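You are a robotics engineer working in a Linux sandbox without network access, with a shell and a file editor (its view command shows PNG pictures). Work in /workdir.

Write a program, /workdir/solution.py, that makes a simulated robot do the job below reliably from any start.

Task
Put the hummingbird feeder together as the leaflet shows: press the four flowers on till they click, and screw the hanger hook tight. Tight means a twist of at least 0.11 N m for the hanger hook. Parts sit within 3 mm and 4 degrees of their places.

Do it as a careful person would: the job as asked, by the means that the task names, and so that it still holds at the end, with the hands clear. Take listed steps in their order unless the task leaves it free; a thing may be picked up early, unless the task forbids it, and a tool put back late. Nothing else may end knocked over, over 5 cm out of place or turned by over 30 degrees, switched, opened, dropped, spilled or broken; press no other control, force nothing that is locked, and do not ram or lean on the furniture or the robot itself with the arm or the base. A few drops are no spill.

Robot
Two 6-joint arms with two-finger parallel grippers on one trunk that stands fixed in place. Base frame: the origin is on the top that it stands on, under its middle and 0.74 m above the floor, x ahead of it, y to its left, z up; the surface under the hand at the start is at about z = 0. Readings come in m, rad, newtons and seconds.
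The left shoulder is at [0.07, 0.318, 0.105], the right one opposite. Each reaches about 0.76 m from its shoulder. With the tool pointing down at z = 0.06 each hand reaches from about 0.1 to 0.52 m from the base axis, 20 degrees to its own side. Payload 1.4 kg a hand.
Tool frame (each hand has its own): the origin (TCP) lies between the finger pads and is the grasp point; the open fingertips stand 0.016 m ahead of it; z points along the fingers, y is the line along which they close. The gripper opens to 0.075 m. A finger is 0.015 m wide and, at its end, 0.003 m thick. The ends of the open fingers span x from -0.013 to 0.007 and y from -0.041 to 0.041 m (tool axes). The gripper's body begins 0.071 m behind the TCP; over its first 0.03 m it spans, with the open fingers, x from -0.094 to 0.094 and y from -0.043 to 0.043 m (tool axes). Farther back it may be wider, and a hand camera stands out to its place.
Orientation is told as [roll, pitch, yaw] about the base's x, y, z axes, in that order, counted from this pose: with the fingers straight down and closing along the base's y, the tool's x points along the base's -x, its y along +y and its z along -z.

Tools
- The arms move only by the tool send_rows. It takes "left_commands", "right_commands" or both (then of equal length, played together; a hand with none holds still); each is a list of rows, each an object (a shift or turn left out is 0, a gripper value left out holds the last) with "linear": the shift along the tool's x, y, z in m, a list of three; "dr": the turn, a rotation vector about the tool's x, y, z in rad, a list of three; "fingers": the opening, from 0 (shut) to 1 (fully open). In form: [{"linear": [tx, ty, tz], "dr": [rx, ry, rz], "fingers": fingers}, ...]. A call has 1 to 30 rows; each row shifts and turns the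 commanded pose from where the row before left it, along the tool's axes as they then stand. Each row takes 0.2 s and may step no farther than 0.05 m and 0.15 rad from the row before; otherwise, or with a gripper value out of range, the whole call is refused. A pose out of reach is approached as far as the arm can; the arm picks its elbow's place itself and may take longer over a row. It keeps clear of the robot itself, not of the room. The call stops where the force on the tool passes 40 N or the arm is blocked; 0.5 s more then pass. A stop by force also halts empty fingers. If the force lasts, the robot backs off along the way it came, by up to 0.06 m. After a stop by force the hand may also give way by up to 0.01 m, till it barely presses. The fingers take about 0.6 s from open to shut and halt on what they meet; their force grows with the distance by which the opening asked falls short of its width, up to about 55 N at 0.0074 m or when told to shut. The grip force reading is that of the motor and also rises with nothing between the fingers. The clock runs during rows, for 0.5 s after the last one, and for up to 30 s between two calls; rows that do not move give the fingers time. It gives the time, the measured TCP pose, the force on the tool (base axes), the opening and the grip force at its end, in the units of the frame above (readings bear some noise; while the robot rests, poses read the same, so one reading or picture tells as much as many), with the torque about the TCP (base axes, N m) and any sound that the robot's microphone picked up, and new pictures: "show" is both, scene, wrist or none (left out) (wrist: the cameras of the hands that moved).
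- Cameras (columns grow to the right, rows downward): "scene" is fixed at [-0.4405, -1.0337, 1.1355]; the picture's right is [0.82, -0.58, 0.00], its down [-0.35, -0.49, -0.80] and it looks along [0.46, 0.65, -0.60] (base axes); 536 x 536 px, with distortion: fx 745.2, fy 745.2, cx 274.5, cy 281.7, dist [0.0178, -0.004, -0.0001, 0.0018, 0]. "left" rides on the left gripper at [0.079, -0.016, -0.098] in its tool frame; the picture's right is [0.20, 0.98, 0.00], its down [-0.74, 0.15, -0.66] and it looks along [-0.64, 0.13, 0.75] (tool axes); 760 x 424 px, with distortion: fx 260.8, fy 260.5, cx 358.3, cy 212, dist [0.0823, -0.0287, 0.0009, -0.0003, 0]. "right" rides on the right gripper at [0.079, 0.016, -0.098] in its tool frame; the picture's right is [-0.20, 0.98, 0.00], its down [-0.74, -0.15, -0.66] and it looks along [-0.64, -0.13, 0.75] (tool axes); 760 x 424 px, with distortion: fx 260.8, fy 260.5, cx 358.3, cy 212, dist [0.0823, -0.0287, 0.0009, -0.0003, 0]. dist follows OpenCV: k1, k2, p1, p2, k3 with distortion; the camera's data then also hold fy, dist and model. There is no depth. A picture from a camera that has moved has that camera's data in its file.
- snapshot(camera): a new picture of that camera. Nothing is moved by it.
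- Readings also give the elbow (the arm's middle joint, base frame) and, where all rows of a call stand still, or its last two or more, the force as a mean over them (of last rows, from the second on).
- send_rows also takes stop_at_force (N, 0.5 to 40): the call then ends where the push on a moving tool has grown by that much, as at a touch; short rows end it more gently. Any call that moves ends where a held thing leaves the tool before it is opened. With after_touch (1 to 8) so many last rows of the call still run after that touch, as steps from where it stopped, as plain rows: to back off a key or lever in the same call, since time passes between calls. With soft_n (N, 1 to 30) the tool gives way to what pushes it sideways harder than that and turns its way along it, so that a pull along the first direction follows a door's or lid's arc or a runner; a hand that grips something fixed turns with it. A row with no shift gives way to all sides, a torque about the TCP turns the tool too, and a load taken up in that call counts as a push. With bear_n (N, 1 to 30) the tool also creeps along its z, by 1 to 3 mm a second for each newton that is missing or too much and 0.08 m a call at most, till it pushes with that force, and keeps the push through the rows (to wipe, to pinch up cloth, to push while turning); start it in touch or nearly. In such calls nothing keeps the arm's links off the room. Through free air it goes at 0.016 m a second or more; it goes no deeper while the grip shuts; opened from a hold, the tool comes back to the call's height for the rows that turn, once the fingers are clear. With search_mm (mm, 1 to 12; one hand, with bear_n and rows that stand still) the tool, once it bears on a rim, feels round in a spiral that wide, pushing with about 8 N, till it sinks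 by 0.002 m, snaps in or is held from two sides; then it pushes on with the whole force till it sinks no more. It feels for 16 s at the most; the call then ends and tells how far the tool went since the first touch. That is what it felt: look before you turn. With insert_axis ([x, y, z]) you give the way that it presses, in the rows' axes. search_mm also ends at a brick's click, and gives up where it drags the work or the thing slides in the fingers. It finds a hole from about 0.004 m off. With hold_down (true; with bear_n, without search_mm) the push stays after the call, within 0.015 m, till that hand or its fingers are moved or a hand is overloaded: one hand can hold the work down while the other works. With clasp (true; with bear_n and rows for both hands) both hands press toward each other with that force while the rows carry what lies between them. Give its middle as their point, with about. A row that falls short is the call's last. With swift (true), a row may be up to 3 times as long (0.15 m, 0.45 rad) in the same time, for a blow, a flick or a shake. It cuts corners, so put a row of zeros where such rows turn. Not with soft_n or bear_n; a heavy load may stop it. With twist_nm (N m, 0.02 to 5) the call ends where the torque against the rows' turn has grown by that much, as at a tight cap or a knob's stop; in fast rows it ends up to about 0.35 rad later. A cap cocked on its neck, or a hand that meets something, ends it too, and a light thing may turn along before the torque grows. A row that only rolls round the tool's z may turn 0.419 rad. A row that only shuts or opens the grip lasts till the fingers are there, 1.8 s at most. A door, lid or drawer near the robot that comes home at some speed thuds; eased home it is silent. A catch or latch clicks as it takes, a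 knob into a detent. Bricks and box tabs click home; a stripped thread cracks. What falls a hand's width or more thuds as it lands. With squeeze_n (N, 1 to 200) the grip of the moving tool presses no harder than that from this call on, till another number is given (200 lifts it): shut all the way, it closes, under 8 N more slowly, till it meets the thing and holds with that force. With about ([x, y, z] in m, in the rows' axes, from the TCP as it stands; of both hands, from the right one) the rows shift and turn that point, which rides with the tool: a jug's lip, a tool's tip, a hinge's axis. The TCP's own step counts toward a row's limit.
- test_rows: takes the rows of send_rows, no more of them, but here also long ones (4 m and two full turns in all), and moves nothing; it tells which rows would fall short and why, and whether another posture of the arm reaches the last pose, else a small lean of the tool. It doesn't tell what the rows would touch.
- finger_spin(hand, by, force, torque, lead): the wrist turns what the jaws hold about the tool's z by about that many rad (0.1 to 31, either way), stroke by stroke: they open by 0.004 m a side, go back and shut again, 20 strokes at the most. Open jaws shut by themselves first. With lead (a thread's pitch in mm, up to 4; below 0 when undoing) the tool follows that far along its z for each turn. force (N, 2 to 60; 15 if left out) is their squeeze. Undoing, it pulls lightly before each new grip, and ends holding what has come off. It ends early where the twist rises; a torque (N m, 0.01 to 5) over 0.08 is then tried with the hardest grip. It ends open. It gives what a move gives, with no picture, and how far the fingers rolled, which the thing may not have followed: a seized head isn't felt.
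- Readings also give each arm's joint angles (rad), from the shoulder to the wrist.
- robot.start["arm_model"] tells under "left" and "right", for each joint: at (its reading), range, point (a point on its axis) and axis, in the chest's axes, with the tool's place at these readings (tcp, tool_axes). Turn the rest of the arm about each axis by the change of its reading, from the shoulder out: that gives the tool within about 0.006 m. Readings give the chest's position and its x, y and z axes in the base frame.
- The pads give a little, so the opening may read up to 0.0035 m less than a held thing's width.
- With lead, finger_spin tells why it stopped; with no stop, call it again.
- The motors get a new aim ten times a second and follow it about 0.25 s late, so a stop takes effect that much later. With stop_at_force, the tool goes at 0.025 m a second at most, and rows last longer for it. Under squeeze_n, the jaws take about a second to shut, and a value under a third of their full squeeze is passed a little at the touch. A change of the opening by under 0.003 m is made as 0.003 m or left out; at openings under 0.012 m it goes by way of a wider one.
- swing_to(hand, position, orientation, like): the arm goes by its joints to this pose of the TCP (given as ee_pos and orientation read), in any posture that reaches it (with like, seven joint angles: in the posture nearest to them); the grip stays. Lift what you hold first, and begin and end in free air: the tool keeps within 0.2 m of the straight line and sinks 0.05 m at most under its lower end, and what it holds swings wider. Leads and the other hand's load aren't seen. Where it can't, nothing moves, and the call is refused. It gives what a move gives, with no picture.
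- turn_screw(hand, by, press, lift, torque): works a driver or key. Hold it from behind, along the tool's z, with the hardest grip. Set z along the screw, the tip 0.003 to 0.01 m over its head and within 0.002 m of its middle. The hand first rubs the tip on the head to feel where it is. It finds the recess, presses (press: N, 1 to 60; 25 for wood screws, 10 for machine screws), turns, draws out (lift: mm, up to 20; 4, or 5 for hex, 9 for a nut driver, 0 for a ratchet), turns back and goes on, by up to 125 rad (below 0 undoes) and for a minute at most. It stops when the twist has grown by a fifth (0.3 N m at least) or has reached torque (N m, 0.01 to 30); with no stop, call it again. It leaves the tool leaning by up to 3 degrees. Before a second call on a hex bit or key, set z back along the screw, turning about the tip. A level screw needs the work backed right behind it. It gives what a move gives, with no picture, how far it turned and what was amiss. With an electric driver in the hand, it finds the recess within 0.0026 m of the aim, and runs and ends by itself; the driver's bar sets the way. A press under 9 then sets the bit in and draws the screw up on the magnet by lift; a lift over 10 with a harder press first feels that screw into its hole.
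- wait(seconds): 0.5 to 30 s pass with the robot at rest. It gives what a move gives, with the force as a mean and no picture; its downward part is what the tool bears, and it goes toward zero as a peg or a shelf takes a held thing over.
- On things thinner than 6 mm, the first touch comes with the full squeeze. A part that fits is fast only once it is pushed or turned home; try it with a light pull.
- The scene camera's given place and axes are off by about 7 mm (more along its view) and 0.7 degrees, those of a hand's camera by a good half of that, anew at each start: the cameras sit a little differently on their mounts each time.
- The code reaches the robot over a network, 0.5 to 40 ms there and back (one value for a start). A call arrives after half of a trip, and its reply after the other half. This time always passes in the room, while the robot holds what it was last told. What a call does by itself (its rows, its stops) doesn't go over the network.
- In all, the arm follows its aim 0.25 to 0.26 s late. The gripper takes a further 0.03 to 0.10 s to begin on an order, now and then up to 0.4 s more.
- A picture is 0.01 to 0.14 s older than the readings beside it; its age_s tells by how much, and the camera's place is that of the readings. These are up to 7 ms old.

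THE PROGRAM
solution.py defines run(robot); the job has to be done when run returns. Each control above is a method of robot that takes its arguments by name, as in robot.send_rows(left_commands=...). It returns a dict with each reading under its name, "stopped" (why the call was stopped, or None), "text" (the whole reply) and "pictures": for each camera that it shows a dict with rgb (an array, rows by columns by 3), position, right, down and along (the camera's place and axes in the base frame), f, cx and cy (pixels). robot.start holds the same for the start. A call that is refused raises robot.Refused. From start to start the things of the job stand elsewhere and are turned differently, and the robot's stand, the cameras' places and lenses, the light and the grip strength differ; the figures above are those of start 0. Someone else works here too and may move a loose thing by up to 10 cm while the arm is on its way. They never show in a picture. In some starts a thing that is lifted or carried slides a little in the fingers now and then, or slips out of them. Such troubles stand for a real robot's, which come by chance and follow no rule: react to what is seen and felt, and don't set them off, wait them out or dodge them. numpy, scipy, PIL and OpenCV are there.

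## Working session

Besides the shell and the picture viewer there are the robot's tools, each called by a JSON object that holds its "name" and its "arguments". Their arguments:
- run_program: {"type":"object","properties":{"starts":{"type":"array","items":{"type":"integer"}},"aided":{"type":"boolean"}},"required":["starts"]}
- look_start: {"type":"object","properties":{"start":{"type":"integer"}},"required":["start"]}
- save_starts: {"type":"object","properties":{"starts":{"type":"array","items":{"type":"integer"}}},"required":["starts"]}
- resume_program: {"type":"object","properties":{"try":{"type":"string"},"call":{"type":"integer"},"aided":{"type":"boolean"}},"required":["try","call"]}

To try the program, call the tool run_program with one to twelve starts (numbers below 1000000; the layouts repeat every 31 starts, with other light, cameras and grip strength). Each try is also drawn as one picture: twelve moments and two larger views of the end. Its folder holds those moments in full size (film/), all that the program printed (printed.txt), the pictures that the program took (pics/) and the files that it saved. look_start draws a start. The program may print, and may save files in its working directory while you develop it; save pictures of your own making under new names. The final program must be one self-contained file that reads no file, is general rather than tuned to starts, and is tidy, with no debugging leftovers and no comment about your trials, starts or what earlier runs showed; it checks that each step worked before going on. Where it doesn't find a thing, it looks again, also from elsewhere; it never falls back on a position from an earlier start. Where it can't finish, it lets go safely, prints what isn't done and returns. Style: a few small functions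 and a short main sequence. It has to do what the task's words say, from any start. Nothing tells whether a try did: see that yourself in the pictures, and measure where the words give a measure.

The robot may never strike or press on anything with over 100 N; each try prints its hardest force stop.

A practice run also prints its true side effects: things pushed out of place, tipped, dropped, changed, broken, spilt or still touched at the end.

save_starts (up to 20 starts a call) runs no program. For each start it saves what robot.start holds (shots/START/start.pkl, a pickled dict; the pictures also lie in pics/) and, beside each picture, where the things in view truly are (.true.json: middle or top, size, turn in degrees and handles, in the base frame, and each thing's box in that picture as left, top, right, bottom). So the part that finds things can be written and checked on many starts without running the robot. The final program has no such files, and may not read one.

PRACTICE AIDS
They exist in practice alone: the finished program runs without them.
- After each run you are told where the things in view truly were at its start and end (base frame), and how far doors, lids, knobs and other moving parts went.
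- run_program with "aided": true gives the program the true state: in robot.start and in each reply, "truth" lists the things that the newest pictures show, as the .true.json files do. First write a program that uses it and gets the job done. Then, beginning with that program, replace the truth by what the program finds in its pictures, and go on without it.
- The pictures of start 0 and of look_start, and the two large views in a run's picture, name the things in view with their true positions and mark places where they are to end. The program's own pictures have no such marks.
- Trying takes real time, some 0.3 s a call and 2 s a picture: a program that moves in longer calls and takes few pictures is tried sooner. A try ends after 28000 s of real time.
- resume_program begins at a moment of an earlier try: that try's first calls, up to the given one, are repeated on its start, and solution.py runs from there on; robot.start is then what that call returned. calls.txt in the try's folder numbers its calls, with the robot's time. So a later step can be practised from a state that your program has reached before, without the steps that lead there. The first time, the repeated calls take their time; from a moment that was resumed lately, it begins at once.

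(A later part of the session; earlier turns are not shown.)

```bash
cd /workdir; ls; wc -l src/*.py; cat solution.py; cat dev/rec.py
```

```text
dev
pics
runs
shots
solution.py
src
start0
   83 src/a_geo.py
  126 src/b_shape.py
  156 src/c_view.py
  292 src/d_arm.py
  211 src/e_scene.py
  321 src/f_bench.py
  298 src/g_task.py
  126 src/h_screw.py
 1613 total
import sys; sys.path.insert(0,'/workdir/dev')
import rec
C=rec.build()
rec.LIMIT[0]=1300
def run(robot):
    rec.main(robot,C.run)
"""dev wrapper: logs every call; builds the module from src"""
import os
os.environ.setdefault('OPENBLAS_NUM_THREADS','1')
import glob,pickle,time,sys,types,re,io
import numpy as np,cv2
def source(dev=True):
    s=''.join(open(f).read() for f in sorted(glob.glob('/workdir/src/*.py')))
    return s if dev else ''.join(l for l in s.splitlines(True) if '# DEV' not in l)
SRC=None
def build():
    global SRC
    m=types.ModuleType('core');sys.modules['core']=m;s=SRC=SRC or source();p=f'/tmp/core_{abs(hash(s))%99999}.py';open(p,'w').write(s);exec(compile(s,p,'exec'),m.__dict__)
    cv2.setNumThreads(1);np.set_printoptions(suppress=True,linewidth=200,legacy='1.25');m.tell=tell;m.keep=keep;m.save=save
    return m
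CUR=None;LIMIT=[1100];N=[0];SHOTS=[]
def truth_of(R,name,near=None):
    T=[t for t in (R.truth or []) if t['name']==name]
    if not T: return None
    return T[0] if near is None else min(T,key=lambda t:np.linalg.norm(np.array(t['centre'])-near))
def tell(arm,tag,goal,part=None):
    import core as C
    R=arm.robot;e=C.gap(goal,arm.tool);r=arm.reply;h=arm.hand;x='';part=part or arm.load
    d=truth_of(R,'nectar dish')
    if part is not None and R.truth:
        est=(arm.tool@arm.held if arm.load else part.pose)[:3,3];t=truth_of(R,part.shape.name,est)
        if t:
            x=f"| true z {t['foot_top_z'][0]*1e3:.0f} tilt {t['tilt']}"
            if d and np.hypot(*(np.array(t['centre'])-d['centre'])[:2])<.08:
                o=np.array(t['centre'])-d['centre'];c=truth_of(R,'feeder cover')
                if part.shape is C.FLOWER and c: o=min((np.array(t['centre'])-c['centre']-.0476*C.heading(np.radians(c['yaw']+45+90*k)) for k in range(4)),key=lambda v:np.hypot(*v[:2]))
                x+=f" off {(o[:2]*1e3).round().astype(int)} dish {d['centre'][:2]} t{d['tilt']}"
    elif d and tag.startswith(('roll','stroke')):
        t=truth_of(R,'hanger hook')
        if t: x=f"| z {t['foot_top_z'][0]*1e3:.0f} t{t['tilt']} yaw {t['yaw']:.0f} rel {(t['yaw']-d['yaw'])%360:.0f} dish {d['centre'][:2]} t{d['tilt']}"
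    snd=[l for l in r['text'].split('\n') if not l.startswith(('left_','right_','chest','t:','left joints','right joints'))]
    print(f"  [{R.n} {R.t:.0f}s] {tag} e{(e[:3]*1e3).round(1)} {np.degrees(np.linalg.norm(e[3:])):.1f}d f{np.round(r[h+'_contact_force']).astype(int)} w{arm.opening*1e3:.1f}",x,*snd)
def keep(view,tag):
    import core as C
    R=view.dev_rows;uv=R[:,6:8]
    if not len(uv): return
    b=np.array([*np.maximum(uv.min(0)-15,0),*(uv.max(0)+15)]).astype(int)
    im=view.data['rgb'][b[1]:b[3],b[0]:b[2],::-1];k=min(470/im.shape[1],330/im.shape[0]);im=cv2.resize(im,None,fx=k,fy=k,interpolation=cv2.INTER_CUBIC)
    for q,o in zip(uv,R[:,5]): cv2.circle(im,tuple(np.round((q-b[:2])*k+(k-1)/2).astype(int)),1,(0,255,0) if abs(o)<1 else (255,0,0),-1)
    cv2.putText(im,f'{view.arm.robot.n} {tag}',(3,14),0,.5,(255,255,255));N[0]+=1;cv2.imwrite(f'fit{N[0]:03d}_{tag}.jpg',im)
class Rec:
    def __init__(s,robot,n=0):
        global CUR;CUR=s
        s.r=robot;s.start=robot.start;s.n0=n;s.Refused=robot.Refused;s.log=[];s.t0=time.time();s.truth=robot.start.get('truth');s.t=robot.start.get('t');s.n=n
    def __getattr__(s,name):
        if name.startswith('__'): raise AttributeError(name)
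        def call(**kw):
            if len(s.log)>LIMIT[0]: raise KeyboardInterrupt('call limit')
            r=getattr(s.r,name)(**kw);s.n+=1;s.truth=r.get('truth',s.truth);s.t=r.get('t',s.t)
            s.log.append((name,kw,{k:v for k,v in r.items() if k!='pictures'}));return r
        return call
    def dump(s): open('core.txt','w').write(SRC);pickle.dump(({k:v for k,v in s.start.items() if k!='pictures'},s.log),open('log.pkl','wb'))
SHAPES=('DISH','RING','COVER','FLOWER','MOAT','HOOK','STANDING')
class P(pickle.Pickler):
    def persistent_id(s,o):
        import core
        if type(o) is core.Picture: return ('cam',{k:(v if k!='rgb' else None) for k,v in o.data.items()})
        if isinstance(o,Rec): return 'robot'
        for n in SHAPES:
            if o is getattr(core,n): return n
class U(pickle.Unpickler):
    def persistent_load(s,k):
        import core
        if isinstance(k,tuple): return core.Picture({**k[1],'rgb':np.zeros((424,760,3),np.uint8)})
        return s.robot if k=='robot' else getattr(core,k)
def save(R,tag,*state,**kw):
    if kw: report(state[0])
    P(open(f'ck_{tag}.pkl' if not os.path.exists(f'ck_{tag}.pkl') and tag!='trouble' else f'ck_{tag}_{R.n}.pkl','wb')).dump((R.n,state));print(f'== checkpoint {tag} call {R.n} t {R.t:.0f} cpu {time.process_time():.0f} real {time.time()-R.t0:.0f}')
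def restore(R,path):
    u=U(open(path,'rb'));u.robot=R;R.n,state=u.load();return state
class Replay:
    """a robot that answers from a run's log"""
    class Refused(Exception): pass
    def __init__(s,run):
        s.start,s.log=pickle.load(open(run+'/log.pkl','rb'));s.k=0
        s.start['pictures']={h:load_pic(f'{run}/pics/000_{h}.png') for h in('left','right') if os.path.exists(f'{run}/pics/000_{h}.png')}
        s.pics=[f for f in sorted(glob.glob(run+'/pics/*.png'),key=lambda f:int(os.path.basename(f).split('_')[0])) if not os.path.basename(f).startswith('000')]
    def __getattr__(s,name):
        if name.startswith('__'): raise AttributeError(name)
        def call(**kw):
            n,k,r=s.log[s.k];s.k+=1;assert n==name,(s.k,n,name)
            if n=='snapshot': r={**r,'pictures':{kw['camera']:load_pic(s.pics.pop(0))}}
            return r
        return call
def load_pic(f):
    import json
    d=json.load(open(f[:-4]+'.json'));d['rgb']=cv2.imread(f)[:,:,::-1].copy();d['file']=f;return d

def main(robot,job,ck=None,loud=0):
    """runs job(R,*state); all output goes to log.txt, only '==' lines and the end to stdout"""
    import contextlib,traceback
    R=Rec(robot);state=restore(R,ck) if ck else ();out=io.StringIO()
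    try:
        with contextlib.redirect_stdout(out): job(R,*state)
    except BaseException as e: out.write(traceback.format_exc())
    finally:
        R.dump();T=out.getvalue();open('log.txt','w').write(T);L=T.strip().split('\n')
        print(' '.join(l.split()[2]+'@'+l.split()[4] if l[0]=='=' else '<'+l[9:70]+'>' for l in L if l.startswith(('== check','Trouble:')) and not l.startswith('== checkpoint s')),'|',L[-1][:150])
def report(B):
    import core as C
    for p in B.parts:
        t=truth_of(CUR,p.shape.name,p.pose[:3,3]);c=C.apply(p.pose,.0585*C.UP) if p.shape is C.HOOK else p.pose[:3,3]
        if t: print(p.shape.name[-5:],((c-t['centre'])[:2]*1e3).round(),end='; ')
    print()
```

```bash
cd /workdir; cat src/a_geo.py src/b_shape.py src/c_view.py
```

```text
from contextlib import suppress
from copy import copy
from dataclasses import dataclass, replace
from functools import cached_property, lru_cache
from itertools import chain, product

import cv2
import numpy as np
from scipy.linalg import block_diag
from scipy.spatial.transform import Rotation

norm, inv, rad = np.linalg.norm, np.linalg.inv, np.radians
UP = np.array([0., 0., 1.])
DOWN = np.diag([-1., 1., -1.])


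# ---------------------------------------------------------------- poses (4 x 4 matrices)

def rot(vector):
    return cv2.Rodrigues(np.array(vector, float))[0]


def rotvec(matrix):
    return Rotation.from_matrix(matrix).as_rotvec()


def pose(place=(0, 0, 0), axes=np.eye(3)):
    result = np.eye(4)
    result[:3, :3], result[:3, 3] = axes, place
    return result


def moved(start, step):
    """The pose shifted by step[:3] and turned about its own origin by step[3:]."""
    return pose(start[:3, 3] + step[:3], rot(step[3:]) @ start[:3, :3])


def gap(start, end):
    """The step that takes one pose to the other."""
    return np.r_[end[:3, 3] - start[:3, 3], rotvec(end[:3, :3] @ start[:3, :3].T)]


def apart(one, other):
    """How much two poses differ, with a turn counted at a lever of 0.1 m."""
    return norm(gap(one, other) * np.repeat([1, .1], 3))


def raised(start, height):
    return pose(height * UP) @ start


def spun(angle):
    return pose(axes=rot(angle * UP))


def turned(start, angle, about):
    """The pose turned about the upright through a place."""
    return pose(about) @ spun(angle) @ pose(-about) @ start


def apply(frame, points):
    """Points given in a frame, or in each of several frames, as seen from outside it."""
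    return points @ frame[..., :3, :3].swapaxes(-1, -2) + (frame[:, None] if frame.ndim > 2 else frame)[..., :3, 3]


def from_bar(points, start, end):
    """How far points lie from the straight bar between two places."""
    way, bar = points - start, np.subtract(end, start)
    return norm(way - np.clip((way * bar).sum(-1) / (bar * bar).sum(-1), 0, 1)[..., None] * bar, axis=-1)


def heading(angle):
    return np.array([np.cos(angle), np.sin(angle), 0])


def bearing(vector):
    return np.arctan2(vector[1], vector[0])


def wrap(angle, period=2 * np.pi):
    return (angle + period / 2) % period - period / 2


# ---------------------------------------------------------------- shapes (given in mm, as convex pieces)

def lathe(*profile, at=(0, 0), corners=32):
    turns = np.arange(corners) * 2 * np.pi / corners
    return np.concatenate([np.c_[at[0] + r * np.cos(turns), at[1] + r * np.sin(turns), np.full(corners, z)]
                           for r, z in profile]) / 1000


def band(inner, outer, low, high):
    cuts = lathe((inner, low), (outer, low), (inner, high), (outer, high), corners=64).reshape(4, -1, 3)
    return [np.r_[cuts[:, k - 1], cuts[:, k]] for k in range(64)]


def box(xs, ys, zs):
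    return np.array([[x, y, z] for x in xs for y in ys for z in zs]) / 1000


def around(piece, count):
    return [piece @ rot(2 * np.pi * k / count * UP).T for k in range(count)]


def wire(radius, path):
    ball = lathe((.7 * radius, -.7 * radius), (radius, 0), (.7 * radius, .7 * radius), corners=8)
    return [np.r_[ball + a, ball + b] for a, b in zip(path, path[1:])]


def lifted(pieces, height):
    return [piece + height * UP for piece in pieces]


def jaws(opening):
    """Both fingers, from cuts along the tool's z: front edge, outer face, back edge, inner face."""
    cuts = [np.array([[front, 0, z], [front, outer, z], [back, inner, z]]) / 1000 + [0, opening / 2, 0]
            for z, front, outer, back, inner in FINGER]
    return [np.r_[a, b] * [1, side, 1] for a, b in zip(cuts, cuts[1:]) for side in (1, -1)]


@lru_cache
def hand(opening):
    """Points all over the hand: fingers, palm, camera and wrist."""
    blocks = [box(np.linspace(-94, 7, 6), np.linspace(-75, 75, 7), (-71, -95)),
              box((50, 80, 105), (-38, 0, 38), (-85, -115)), box((-85, -44, 0), (-40, 0, 40), (-130, -180))]
    return np.concatenate(jaws(opening) + blocks)


@dataclass
class Grip:
    tips: float         # the height of the fingertips
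    width: float
    gape: float         # the gap of the open fingers
    toll: float = 0


@dataclass(eq=False)
class Shape:
    name: str
    layers: list            # (colour or None, pieces); each layer hides those after it
    holes: list = ()        # rims of dark holes
    turns: tuple = (0,)     # turns about its axis, in degrees, from which a fit is started
    radius: float = 0
    vague: float = .003     # the share by which its size may seem to differ
    least: int = 25         # the fewest points of its outline that tell it from other things
    sign: tuple = ()        # to search by: colour, its contrast, inner and outer radius, heights
    grip: Grip = None
    seat: tuple = ()        # its height on the feeder, and the height at which it may first touch

    @property
    def pieces(self):
        return [piece for _, pieces in self.layers for piece in pieces]


FINGER = [(16, 6.4, 2.5, -5.4, .1), (12, 6.3, 3.5, -9, 0), (2, 6.3, 5.2, -18.1, .15), (-11, 6.5, 7.4, -29.8, .9),
          (-25, 6.6, 13, -42.5, 1.7), (-40, 6.6, 19.3, -56.1, 2.7), (-71, 6.6, 32, -84, 4.6)]
PALM = box((7, -90), (-80, 80), (-45, -90))
LEDGE, RIM, BRIM, FLAT, HUB, PEG, TIP, CROWN = .018, .04, .0353, .0109, .0285, .0182, .096, .117
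BANDS = band(93, 98, 0, 10.5) + band(68.2, 72, 0, 10.3)
LID = [lathe((72, 0), (72, 8.7), (69.5, 10.9), corners=64), lathe((16, 10), (16, 27.5), (15, 28.5))]
LID += around(lathe((5, 10), (5, 18.2), at=(47.6, 0), corners=12), 4)
PORTS = around(lathe((1.75, 18.2), at=(47.6, 0), corners=12), 4)
ROD = [lathe((4.7, 2.3), (4.7, 88.7)), lathe((2.8, 85), (2.8, 95), (2, 96))]
LOOP = [(.0133 * np.cos(a), 0, .1018 + .0133 * np.sin(a)) for a in np.linspace(-.8, 3.73, 10)]

DISH = Shape('nectar dish', [('yellow', ROD),
                             ('pale', [lathe((62, 0), (67, 15), corners=64),
                                       lathe((72.5, 14.4), (72.5, 18), corners=64),
                                       lathe((67.3, 18), (67.3, 40), corners=64)])],
             radius=.0725, sign=('yellow', .2, 0, .005, (.02, .045, .07)), grip=Grip(.065, .0095, .04))
RING = Shape('perch ring', [('red', BANDS + around(box((70, 94), (-3, 3), (2.4, 8.3)), 8))], turns=range(0, 45, 9),
             radius=.098, sign=('red', .33, .068, .098, (.006,)), grip=Grip(.002, .0045, .021), seat=(LEDGE, RIM))
COVER = Shape('feeder cover', [('red', LID)], [lathe((5.7, 28.5), corners=12)] + PORTS, turns=range(0, 90, 10),
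              radius=.072, sign=('red', .33, 0, .072, (.008,)), grip=Grip(.0135, .0325, .052), seat=(BRIM, TIP))
FLOWER = Shape('feeder flower', [('yellow', [lathe((8.85, 0), (8.85, 12))]
                                  + around(lathe((6.55, 14.8), (6.55, 15.8), at=(9.4, 0)), 5))],
               [lathe((1.7, 11.5), corners=12)], turns=range(0, 72, 18),
               radius=.015, vague=.008, sign=('yellow', .33, 0, .015, (.012,)), grip=Grip(.004, .028, .05),
               seat=(BRIM + FLAT, BRIM + PEG))
MOAT = Shape('ant moat', [('green', [lathe((24.6, 0), (25.5, 23), corners=48), lathe((9.5, 20), (9.5, 25.5))])],
             [lathe((5.7, 25.5), corners=12)],
             radius=.0255, vague=.015, sign=('green', .33, 0, .026, (.013,)), grip=Grip(.007, .05, .075), seat=(BRIM + HUB, TIP))
HOOK = Shape('hanger hook', [('yellow', [lathe((7.8, 0), (7.8, 15)), lathe((8, 11.5), (12.4, 13), (12.4, 26), (2, 30.5))]
                              + wire(1.75, [(0, 0, .025), (0, 0, .0845)] + LOOP))], turns=range(0, 360, 30),
             radius=.016, least=90, sign=('yellow', .2, 0, .013, (.014,)), grip=Grip(.003, .003, .024), seat=(TIP - .002, TIP))
STANDING = replace(HOOK, sign=('yellow', .2, 0, .012, (.012, .024)), grip=Grip(.079, .003, .045))


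def ports(fitted):
    """The rims of the cover's ports that have no flower yet; fitted holds each part's shape and pose on the dish."""
    rims = [apply(seat, port) for shape, seat in fitted if shape is COVER for port in PORTS]
    flowers = [seat[:2, 3] for shape, seat in fitted if shape is FLOWER]
    return [rim for rim in rims if all(norm(rim[0, :2] - at) > .02 for at in flowers)]


def assembly(fitted):
    """The feeder's shape with these parts on the dish."""
    def placed(kind):
        return [apply(seat, piece) for shape, seat in fitted if shape is kind for piece in shape.pieces]

    covered = bool(placed(COVER))
    floor = max([0] + [piece[:, 2].max() for piece in placed(COVER) + placed(MOAT)])
    rod = [np.maximum(piece, (-1, -1, floor)) for piece in ROD if piece[:, 2].max() > floor]
    layers = [(None, placed(STANDING)[2:]), ('yellow', placed(STANDING)[:2] or rod), ('green', placed(MOAT)),
              ('yellow', placed(FLOWER)), ('red', placed(COVER) + lifted(BANDS, LEDGE) if covered else placed(RING))]
    return Shape('feeder', [layer for layer in layers if layer[1]], ports(fitted), sorted(range(-40, 50, 10), key=abs),
                 radius=RING.radius, sign=('red', .3, 0 if covered else .068, .098, (.028,)), grip=DISH.grip)


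# ---------------------------------------------------------------- pictures

SWELL = .5      # pixels by which blur may move an outline


@dataclass
class Fit:
    frame: np.ndarray           # the pose in the camera's frame
    share: float                # how much of the outline lies on edges
    information: np.ndarray     # what the picture alone tells of the pose
    pull: np.ndarray            # how hard it pulls the pose away from the guess


def sample(image, pixels):
    """Values at pixel places given as rows x columns x 2; NaN outside the picture."""
    return cv2.remap(image, pixels.astype(np.float32), None, cv2.INTER_LINEAR,
                     borderMode=cv2.BORDER_CONSTANT, borderValue=(np.nan,) * 4)


def grown(mask, pixels):
    return cv2.dilate(mask, np.ones((2 * pixels + 1,) * 2, np.uint8))


class Picture:
    """A hand camera's picture, to which shapes can be fitted."""

    def __init__(self, data):
        self.data, self.lens = data, data['dist']
        self.focus, self.centre = np.array([data['f'], data['fy']]), np.array([data['cx'], data['cy']])

    @property
    @lru_cache(2)
    def maps(self):
        """The smoothed picture, and how much each pixel has of each part's colour."""
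        rgb = cv2.GaussianBlur(self.data['rgb'].astype(np.float32), (0, 0), .7)
        log = np.log(cv2.GaussianBlur(rgb, (0, 0), .7) + 12)
        red, blue = log[..., 0] - log[..., 1], log[..., 2] - log[..., 1]
        return dict(rgb=rgb, red=np.minimum(red + .8 * blue, .45), green=np.minimum(-2 * red, .2),
                    yellow=np.minimum(-blue, .8), pale=np.minimum(2 * (blue - red), 0), dark=-log[..., 0])

    def project(self, points):
        """Pixels of points given in the camera's frame."""
        flat = points[..., :2] / np.maximum(points[..., 2:], 1e-3)
        x, y = flat[..., 0], flat[..., 1]
        r2 = np.minimum(x * x + y * y, 3)
        k1, k2, p1, p2 = self.lens[:4]
        skew = np.stack([2 * p1 * x * y + p2 * (r2 + 2 * x * x), p1 * (r2 + 2 * y * y) + 2 * p2 * x * y], -1)
        return (flat * (1 + k1 * r2 + k2 * r2 * r2)[..., None] + skew) * self.focus + self.centre

    def paint(self, pieces, frame):
        """The mask of convex pieces that stand at a pose in the camera's frame, and their edges."""
        mask, edges, first = np.zeros(self.data['rgb'].shape[:2], np.uint8), [np.zeros((0, 2), int)], 0
        points = apply(frame, np.concatenate(pieces))
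        pixels = self.project(points).astype(np.float32)
        for piece in pieces:
            ahead = first + np.flatnonzero(points[first:first + len(piece), 2] > .01)
            first += len(piece)
            if len(ahead) > 2:
                hull = ahead[cv2.convexHull(pixels[ahead], returnPoints=False)[:, 0]]
                cv2.fillConvexPoly(mask, np.round(pixels[hull] * 16).astype(np.int32), 1, 8, 4)
                edges.append(np.array([hull, hull[np.arange(1 - len(hull), 1)]]).T)
        return mask.astype(np.float32), np.concatenate(edges), pixels

    def outline(self, pieces, frame, hidden):
        """Points along the visible outline of the pieces, their pixels and outward normals, and the mask."""
        mask, edges, pixels = self.paint(pieces, frame)
        along = pixels[edges[:, 1]] - pixels[edges[:, 0]]
        length = np.clip(norm(along, axis=1), 1e-6, 500).astype(float)
        ends = np.r_[0, np.cumsum(length)]
        at = np.arange(1, ends[-1] - .1, 2 + ends[-1] / 5000)
        k = np.searchsorted(ends, at) - 1
        share = ((at - ends[k]) / length[k])[:, None]
        corners = np.concatenate(pieces)
        points = corners[edges[k, 0]] * (1 - share) + corners[edges[k, 1]] * share
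        pixels, normals = self.project(apply(frame, points)), along[k, ::-1] * [1, -1] / length[k, None]
        if not len(k):
            return points, pixels, normals, mask
        outside = sample(mask + hidden, pixels[:, None] + np.array([[1.7], [3]]) * normals[:, None])
        seen = (outside < .5).all(1) & (sample(hidden, pixels[:, None])[:, 0] < .5)
        self.dev = edges[k][seen], share[seen]  # DEV
        return points[seen], pixels[seen], normals[seen], mask

    def edges(self, colour, pixels, normals, reach):
        """How far along each normal the colour ends; NaN where it does not end within reach."""
        steps = np.arange(-reach - 1.5, reach + 1.6, .5)
        lines = pixels[:, None] + steps[:, None] * normals[:, None]
        beside = normals[:, None, ::-1] * [1, -1]
        level = sum(sample(self.maps[colour], lines + side * beside) for side in (-1, 0, 1)) / 3
        fall = np.maximum(np.nan_to_num(level[:, :-4] - level[:, 4:]), 0)
        found = fall.max(1) > .06
        fall = np.sqrt(fall) * np.exp(-(steps[2:-2] / max(reach, 4)) ** 2 / 3)
        if reach <= 2:
            rgb = np.nan_to_num(sum(sample(self.maps['rgb'], lines + side * beside) for side in (-1, 0, 1)))
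            level = (rgb * (rgb[:, :1] - rgb[:, -1:])).sum(2)
            fall = fall * (level[:, :-4] - level[:, 4:])
        k = fall[:, 1:-1].argmax(1) + 1
        before, peak, after = (fall[np.arange(len(k)), k + i] for i in (-1, 0, 1))
        fine = np.clip((before - after) / np.minimum(before - 2 * peak + after, -1e-9), -2, 2) / 4
        return np.where(found, steps[2:-2][k] + fine, np.nan)

    def spot(self, rim, reach):
        """The shift in pixels that brings a hole's rim onto a dark spot; NaN if there is none."""
        steps = np.linspace(-reach, reach, 21)
        shifts = np.stack(np.meshgrid(steps, steps), -1).reshape(-1, 1, 2)
        spokes = rim - rim.mean(0)
        margin = spokes * (.2 + 1 / norm(spokes, axis=1, keepdims=True))
        inner, outer = (sample(self.maps['dark'], rim + shifts + side * margin) for side in (-1, 1))
        score = np.nan_to_num((inner - outer).mean(1) + (inner.min(1) - outer.max(1)))
        return shifts[score.argmax(), 0] if score.max() > .15 else np.full(2, np.nan)

    def match(self, shape, frame, hidden, reach):
        """How far the picture's features lie from a shape's, and how a step of its pose moves them.

        The slope's last two columns are for blur, which swells the outline, and for an error in size.
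        """
        rows = [np.zeros((0, 9))]
        for hole in shape.holes:
            rim = self.project(apply(frame, hole))
            if (sample(hidden, rim[None]) < .5).all() and np.ptp(rim, axis=0).max() > 3:
                middle = [hole.mean(0)] * 2
                found = np.c_[middle, np.eye(2), self.spot(rim, reach), self.project(apply(frame, middle)), [0, 0]]
                rows.append(np.tile(found, (8, 1)))
        for colour, pieces in shape.layers:
            points, pixels, normals, mask = self.outline(pieces, frame, hidden)
            hidden = hidden + grown(mask, 2)
            if colour and len(points):
                off = self.edges(colour, pixels, normals, reach)
                rows.append(np.c_[points, normals, off, pixels, np.ones(len(off))])
        rows = np.concatenate(rows)
        self.dev_rows = rows  # DEV
        arms = rows[:, :3] @ frame[:3, :3].T
        nudged = self.project((arms + frame[:3, 3])[:, None] + 1e-5 * np.eye(3))
        slope = ((nudged - rows[:, None, 6:8]) * rows[:, None, 3:5]).sum(2) / 1e-5
        return rows[:, 5], np.c_[slope, np.cross(arms, slope), rows[:, 8], (arms * slope).sum(1)]

    def fit(self, shape, guess, doubt, hidden, reaches, start=None):
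        """Fit a shape's pose in the camera's frame; doubt is the covariance of the guess."""
        frame = guess if start is None else start
        prior = block_diag(inv(doubt), SWELL ** -2, shape.vague ** -2)
        for reach in reaches:
            off, slope = self.match(shape, frame, hidden, reach)
            total, found = len(off), np.isfinite(off)
            if found.sum() < 12:
                return Fit(guess, 0, np.zeros((6, 6)), np.zeros(6))
            off, slope, step, drift = off[found], slope[found], np.zeros(8), np.r_[gap(guess, frame), 0, 0]
            for scale in reach * np.array([1, .6, .4, .3, .25, .25]):
                weight = 1 / (1 + ((off - slope @ step) / scale) ** 2) / (scale ** 2 * (2 + total / 40))
                told = slope.T @ (weight[:, None] * slope)
                step = np.linalg.solve(told + prior, slope.T @ (weight * off) - prior @ drift)
            frame = moved(frame, step[:6])
        self.dev_swell = step[6]  # DEV
        share = (np.abs(off - slope @ step) < 1).sum() / max(total, shape.least)
        told = told[:6, :6] - told[:6, 6:] @ inv((told + prior)[6:, 6:]) @ told[6:, :6]
        return Fit(frame, share, told, inv(doubt) @ gap(guess, frame))
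```

```bash
cd /workdir; cat src/d_arm.py
```

```text
# ---------------------------------------------------------------- the arms

JOINTS = [0, 1, 3, 4, 5, 6]                                     # the third listed joint is fixed
PLAY = np.array([[-.006, 0, -.023, -.024, -.019, -.015],        # how far friction holds a joint back, each way
                 [.006, 0, .016, .021, .019, .015]])
LOADED = np.outer([-.085, .07], [0, 1, 0, 0, 0, 0])             # and how much more for each metre of lever
STIFFNESS = np.array([80, 80, 80, 10, 10, 10])                  # N m for each rad
BACKLASH = np.array([.004, .0013, .001, .0022, .0022, .003])    # between a motor and its link
SAG = np.array([0, .035, .02, .035, .025, 0])                   # rad for each metre of lever
ERRORS = np.repeat([.035, .002, .006, .0015, .004], [6, 3, 3, 3, 3])   # spread: joints, base, flange
MOUNTS = dict(left=pose((.0787, -.0162, -.0974), rot((-.5995, -.488, 1.3035))),
              right=pose((.0787, .0162, -.0974), rot((-.5149, -.6325, 1.6897))))
REST = np.array([-.3, -.6, 1.7, 1.35, 1.57, 0])
MAST = [((0, 0, 0), (0, 0, .025), .065), ((.05, 0, 0), (-.18, 0, .6), .03)]     # ends, and radius with a margin


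class Trouble(Exception):
    """A step did not work out as it should have."""


class Stop(Trouble):
    """An arm was stopped on its way."""


class Slip(Trouble):
    """What was between the fingers has left them."""


class Arm:
    """One arm, steered by its joint angles, with a model of how its tool differs from the readings."""

    def __init__(self, robot, hand):
        self.robot, self.hand, self.side = robot, hand, 1 if hand == 'left' else -1
        model, chest = robot.start['arm_model'][hand], np.array(robot.start['chest position'])
        self.zero, self.limits, axes, points = (
            np.array(model[key])[JOINTS] for key in ('at', 'range', 'axis', 'point'))
        self.axes, self.points = axes / norm(axes, axis=1, keepdims=True), points + chest
        self.twists = np.zeros((6, 4, 4))
        self.twists[:, :3, :3] = np.cross(np.eye(3), self.axes[:, None])
        self.twists[:, :3, 3] = np.cross(self.points, self.axes)
        self.end = pose(model['tcp'] + chest, rot(rotvec(np.transpose(model['tool_axes']))))
        self.base = self.points[0] * [1, 1, 0]
        self.errors, self.bias, self.mount, self.aim = np.zeros(len(ERRORS)), 0 * PLAY, MOUNTS[hand], None
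        self.load, self.held = None, None       # the part in the fingers, and its pose in the tool's frame
        self.hold, self.source = None, None     # the grip on that part, and the tool's pose where it was taken
        self.clicks = 0
        self.camera, self.barred = Picture(robot.start['pictures'][hand]), np.full((1, 6), 9.)
        self.read(robot.start)

    def links(self, joints):
        """The tool's pose as the motors tell it, and each joint's axis and place; for one posture or many."""
        angles = (joints - self.zero)[..., None, None]
        frames = np.eye(4) + np.sin(angles) * self.twists + (1 - np.cos(angles)) * (self.twists @ self.twists)
        for k in range(1, 6):
            frames[..., k, :, :] = frames[..., k - 1, :, :] @ frames[..., k, :, :]
        axes, points = ((frames[..., :3, :3] @ x[..., None])[..., 0] for x in (self.axes, self.points))
        return frames[..., 5, :, :] @ self.end, axes, points + frames[..., :3, 3]

    def chain(self, joints):
        """The tool's pose as the motors tell it, and its Jacobian."""
        tool, axes, points = self.links(joints)
        return tool, np.concatenate([np.cross(axes, tool[..., None, :3, 3] - points), axes], -1).swapaxes(-1, -2)

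    def wrist(self, joints):
        """Points all over the wrist and the forearm's end, at each of some postures."""
        points = self.links(joints)[2]
        points[:, 2] += .7 * (points[:, 3] - points[:, 2])
        return (points[:, 2:, None] + lathe((0, -42), (30, -30), (42, 0), corners=6)).reshape(len(joints), -1, 3)

    def cramp(self, joints, points):
        """By how much points of the tool come too near the mast and the arm itself, at each of some postures."""
        tools, _, places = self.links(joints)
        bars = [*MAST, (self.base + (0, -.08, .03), self.base + (0, .08, .03), .058), (places[:, 1:2], places[:, 2:3], .054)]
        return np.max([np.maximum(radius - from_bar(apply(tools, points), a, b).min(1), 0) for a, b, radius in bars], 0)

    def model(self, joints, lead=0, change=0):
        """The tool's true pose, with the aim ahead of the joints by lead, and its Jacobian."""
        slope, errors = self.chain(joints)[1], self.errors + change
        bent = joints + errors[:6] - SAG * slope[..., 2, :] - BACKLASH * np.clip(lead / .008, -1, 1)
        return moved(np.eye(4), errors[6:12]) @ self.chain(bent)[0] @ moved(np.eye(4), errors[12:]), slope

    @staticmethod
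    def invert(forward, goal, joints, count=6):
        """The joint angles for a pose, or for its place alone by the first three; NaN if there are none."""
        for _ in range(20):
            frame, slope = forward(joints)
            turn = np.cross(frame[..., :3, :3], goal[..., :3, :3], axis=-2).sum(-1) / 2
            miss = np.concatenate([goal[..., :3, 3] - frame[..., :3, 3], turn], -1)[..., :count, None]
            if abs(miss).max() < 2e-5:
                break
            slope = slope[..., :count, :] * (np.arange(6) < count)
            across = slope.swapaxes(-1, -2)
            step = np.linalg.solve(across @ slope + 1e-6 * np.eye(6), across @ miss)[..., 0]
            joints = joints + step / np.maximum(1, 2 * abs(step).max(-1, keepdims=True))
        error = abs(frame - goal)[..., 0 if count == 6 else 3:].max((-1, -2))
        return np.where(error[..., None] < 1e-3, joints, np.nan)

    def reach(self, goals):
        """The joint angles that bring the tool to these poses; NaN where it is out of reach."""
        way = goals[..., :3, 3] - self.base
        guess = np.zeros(way.shape[:-1] + (6,)) + [0, .4, 1.4, 1.2, np.pi / 2, 0]
        guess[..., 0] = -self.side * np.arctan2(way[..., 1], way[..., 0])
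        joints = self.invert(self.model, goals, guess)
        free = (self.margin(joints) > .04) & (norm(joints[..., None, :] - self.barred, axis=-1).min(-1) > .3)
        return np.where(free[..., None], joints, np.nan)

    def play(self, joints):
        return PLAY + self.bias + LOADED * max(abs(self.chain(joints)[1][2, 1]), .15)

    def margin(self, joints):
        return (np.ptp(self.limits, axis=1) / 2 - abs(joints - self.limits.mean(1))).min(-1)

    @property
    def tool(self):
        return self.model(self.joints, self.aim - self.joints)[0]

    def read(self, reply):
        self.reply, self.opening = reply, reply[self.hand + '_grip_width']
        self.clicks += 'snap' in reply.get('text', '')
        axes = Rotation.from_euler('xyz', reply[self.hand + '_orientation']).as_matrix() @ DOWN
        joints = np.array(reply[self.hand + '_joint angles'])[JOINTS]
        finer = self.invert(self.chain, pose(reply[self.hand + '_ee_pos'], axes), joints)
        self.joints = finer if abs(finer - joints).max() < .02 else joints
        if self.aim is None:
            self.aim = self.joints

    def relax(self):
        """Put the aim where the joints are, so that it is known again."""
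        self.aim = self.joints
        with suppress(self.robot.Refused):
            self.read(self.robot.swing_to(hand=self.hand, position=self.reply[self.hand + '_ee_pos'],
                                          orientation=self.reply[self.hand + '_orientation']))

    def rows(self, postures):
        frames = self.chain(np.array(postures))[0]
        steps = [gap(np.eye(4), inv(a) @ b) for a, b in zip(frames, frames[1:])]
        return [dict(linear=step[:3].tolist(), dr=step[3:].tolist()) for step in steps]

    def test(self, path):
        return self.robot.test_rows(**{self.hand + '_commands': self.rows([self.aim, *path])})['text']

    def allows(self, joints):
        """Whether the arm can take a posture without meeting the robot; if not, it is barred from plans."""
        if '7 (row' in self.test(np.linspace(self.aim, joints, 8)[1:]):
            print('   barred', joints.round(2))  # DEV
            self.barred = np.r_[self.barred, [joints]]
            return False
        return True

    def call(self, rows):
        for first in range(0, len(rows), 30):
            self.read(self.robot.send_rows(**{self.hand + '_commands': rows[first:first + 30]}))
            if self.reply['stopped'] or 'out of reach' in self.reply['text']:
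                reason = self.reply['stopped'] or 'out of reach'
                print([line for line in self.reply['text'].split('\n') if 'out of' in line])  # DEV
                if "robot's body" in self.reply['text']:
                    self.barred = np.r_[self.barred, [self.aim]]
                self.relax()
                raise (Slip if 'left the tool' in reason else Stop)(f'the {self.hand} arm was stopped: {reason}')

    def send(self, aims, opening=None, rest=1):
        """Lead the joints through these aims."""
        rows = []
        for aim in np.clip(aims, self.limits[:, 0] + .002, self.limits[:, 1] - .002):
            for count in range(2, 200):
                steps = self.rows(np.linspace(self.aim, aim, count))
                if all(norm(step['linear']) < .049 and norm(step['dr']) < .149 for step in steps):
                    break
            rows, self.aim = rows + steps, aim
        if opening is not None:
            rows[0]['fingers'] = min(1., opening / .075)
        self.call(rows + [{}] * rest)

    def follow(self, path, pace=1., **options):
        """Ease the joints along a path, with the aim so far ahead as friction holds them back."""
        path = np.array([self.joints, *path])
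        if np.isnan(path).any():
            raise Trouble(f'the {self.hand} arm cannot reach that far')
        steps = np.diff(path, axis=0)
        motion = (self.chain(path[1:])[1] @ steps[..., None])[..., 0]
        effort = np.max([norm(motion[:, :3], axis=1) / .04, norm(motion[:, 3:], axis=1) / .13,
                         abs(steps).max(1) / .13], 0)
        marks = np.r_[0, np.cumsum(effort + 1e-6)]
        shares = (1 - np.cos(np.linspace(0, np.pi, int(1.5 * marks[-1] / pace) + 3))) / 2
        path = np.transpose([np.interp(shares * marks[-1], marks, angles) for angles in path.T])
        lead, aims = self.aim - self.joints, []
        for last, joints in zip(path, path[1:]):
            lead = np.clip(lead + 12 * (joints - last), *self.play(joints))
            aims.append(joints + lead)
        self.send(aims, **options)
        sliding = (lead == self.play(joints)) & ((self.joints - path[0]) * [[-1], [1]] > .005)
        self.bias = np.clip(self.bias + .4 * sliding * np.clip(joints - self.joints, -.01, .01), -.015, .015)

    def line(self, goal):
        """The joints' path for a straight way of the tool to a pose; it leans where the wrist is at its end."""
        def forward(joints):
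            return self.model(joints, lead)

        start, path, lead = self.tool, [self.joints], self.aim - self.joints
        way = gap(start, goal)
        count = int(max(norm(way[:3]) / .02, norm(way[3:]) / .1)) + 1
        for share in np.arange(1, count + 1) / count:
            frame = moved(start, share * way)
            joints = self.invert(forward, frame, path[-1])
            if self.margin(joints) < .02:
                joints = self.invert(forward, frame, np.clip(joints, *(self.limits + [.02, -.02]).T), 3)
            path.append(joints)
            if np.isnan(joints).any():
                break
            lead = np.clip(lead + 12 * (joints - path[-2]), *self.play(joints))
        return path[1:]

    def move(self, goal, pace=.6, **options):
        """Take the tool straight to a pose; a stop just short of it will do."""
        try:
            self.follow(self.line(goal), pace, **options)
        except Stop:
            if apart(self.tool, goal) > .012:
                raise

    def route(self, joints, height, near, dodges):
        """A path to a posture that keeps the tool this high, and this near the arm's base if it is long.

        At either end the tool may dodge the robot, by a step toward the middle of the arm's range.
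        """
        def climb(posture, dodge):
            way = self.model(posture)[0][:3, 3] - self.base
            radius, angle, top = np.hypot(*way[:2]), bearing(way), max(way[2], height)
            wider, front = radius + np.clip(.24 - radius, 0, dodge), angle - np.clip(angle, *np.r_[-dodge, dodge] / radius)
            return [np.r_[radius, angle, way[2], posture],
                    np.r_[wider, front, way[2] + dodge / 4, posture],
                    np.r_[wider - .3 * (top - way[2]) * (radius > .4), front, top, posture],
                    np.r_[min(max(wider, .2), near), front, top, posture]]

        corners = climb(self.joints, dodges[0]) + climb(joints, dodges[1])[::-1]
        if abs(corners[0][1] - corners[-1][1]) < .45 and near > .3:
            del corners[3:5]
        stops = np.concatenate([np.linspace(a, b, 9)[1:] for a, b in zip(corners, corners[1:])])
        goals = np.array([pose(self.base + r * heading(angle) + z * UP) for r, angle, z in stops[:, :3]])
        path = stops[:, 3:]
        for _ in range(4):
            wrist = np.clip(stops[:, 4:7].sum(1) - path[:, 1:3].sum(1), -1.45, 1.45)
            path = self.invert(self.model, goals, np.c_[path[:, :3], wrist, path[:, 4:]], 3)
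        return np.array([*path[self.margin(path) > .02], joints])

    def travel(self, joints, height, **options):
        """Go to a posture by the first route that keeps the hand and its load clear of the robot."""
        points, paths = np.concatenate([hand(.075), *self.cargo()]), []
        for *dodges, more, near in product((0, .08), (0, .08), (0, .08), (.34, .22, .15)):
            paths.append(self.route(joints, height + more, near, dodges))
            if self.cramp(paths[-1], points).max() < .002:
                return self.follow(paths[-1], **options)
        paths.sort(key=lambda path: round(1000 * (self.cramp(path, points) ** 2).sum(), 1))
        clear = (path for path in paths[:10] if 'body' not in self.test(path[1::2]))
        print('   routes', [round(self.cramp(path, points).max(), 3) for path in paths[:10]])  # DEV
        self.follow(next(clear, paths[0]), **options)

    def strain(self, joints, force, point=(0, 0, 0)):
        """The aim with which a point of the tool presses straight down by this force at a posture."""
        tool, slope = self.chain(joints)
        bend = -force * (slope[2] + np.cross(slope[3:].T, tool[:3, :3] @ point)[:, 2]) / STIFFNESS
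        return joints + bend + .7 * np.clip(bend, *self.play(joints))

    def grip(self, opening):
        self.call([dict(fingers=min(1., opening / .075))])

    def holds(self):
        return abs(self.opening - self.hold.width) < min(.005, .7 * self.hold.width)

    def cargo(self):
        """The pieces of the load, in the tool's frame."""
        return [apply(self.held, piece) for piece in self.load.shape.pieces] if self.load else []

    def screen(self, pieces=()):
        """The mask of what the hand and these pieces in it hide from its camera."""
        return grown(self.camera.paint([*jaws(self.opening), PALM, *pieces], inv(self.mount))[0], 3)

    def twist(self):
        """The torque of the wrist's motor, clockwise as seen from above."""
        wrench = np.r_[self.reply[self.hand + '_contact_force'], self.reply[self.hand + '_moment']]
        return self.side * wrench @ self.chain(self.joints)[1][:, 5]

    def picture(self):
        """A picture from the hand's camera, taken once the arm stands still."""
        for _ in range(4):
            before = self.joints
            self.read(self.robot.wait(seconds=.5))
            if abs(self.joints - before).max() < .0015:
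                break
        return self.robot.snapshot(camera=self.hand)['pictures'][self.hand]
```

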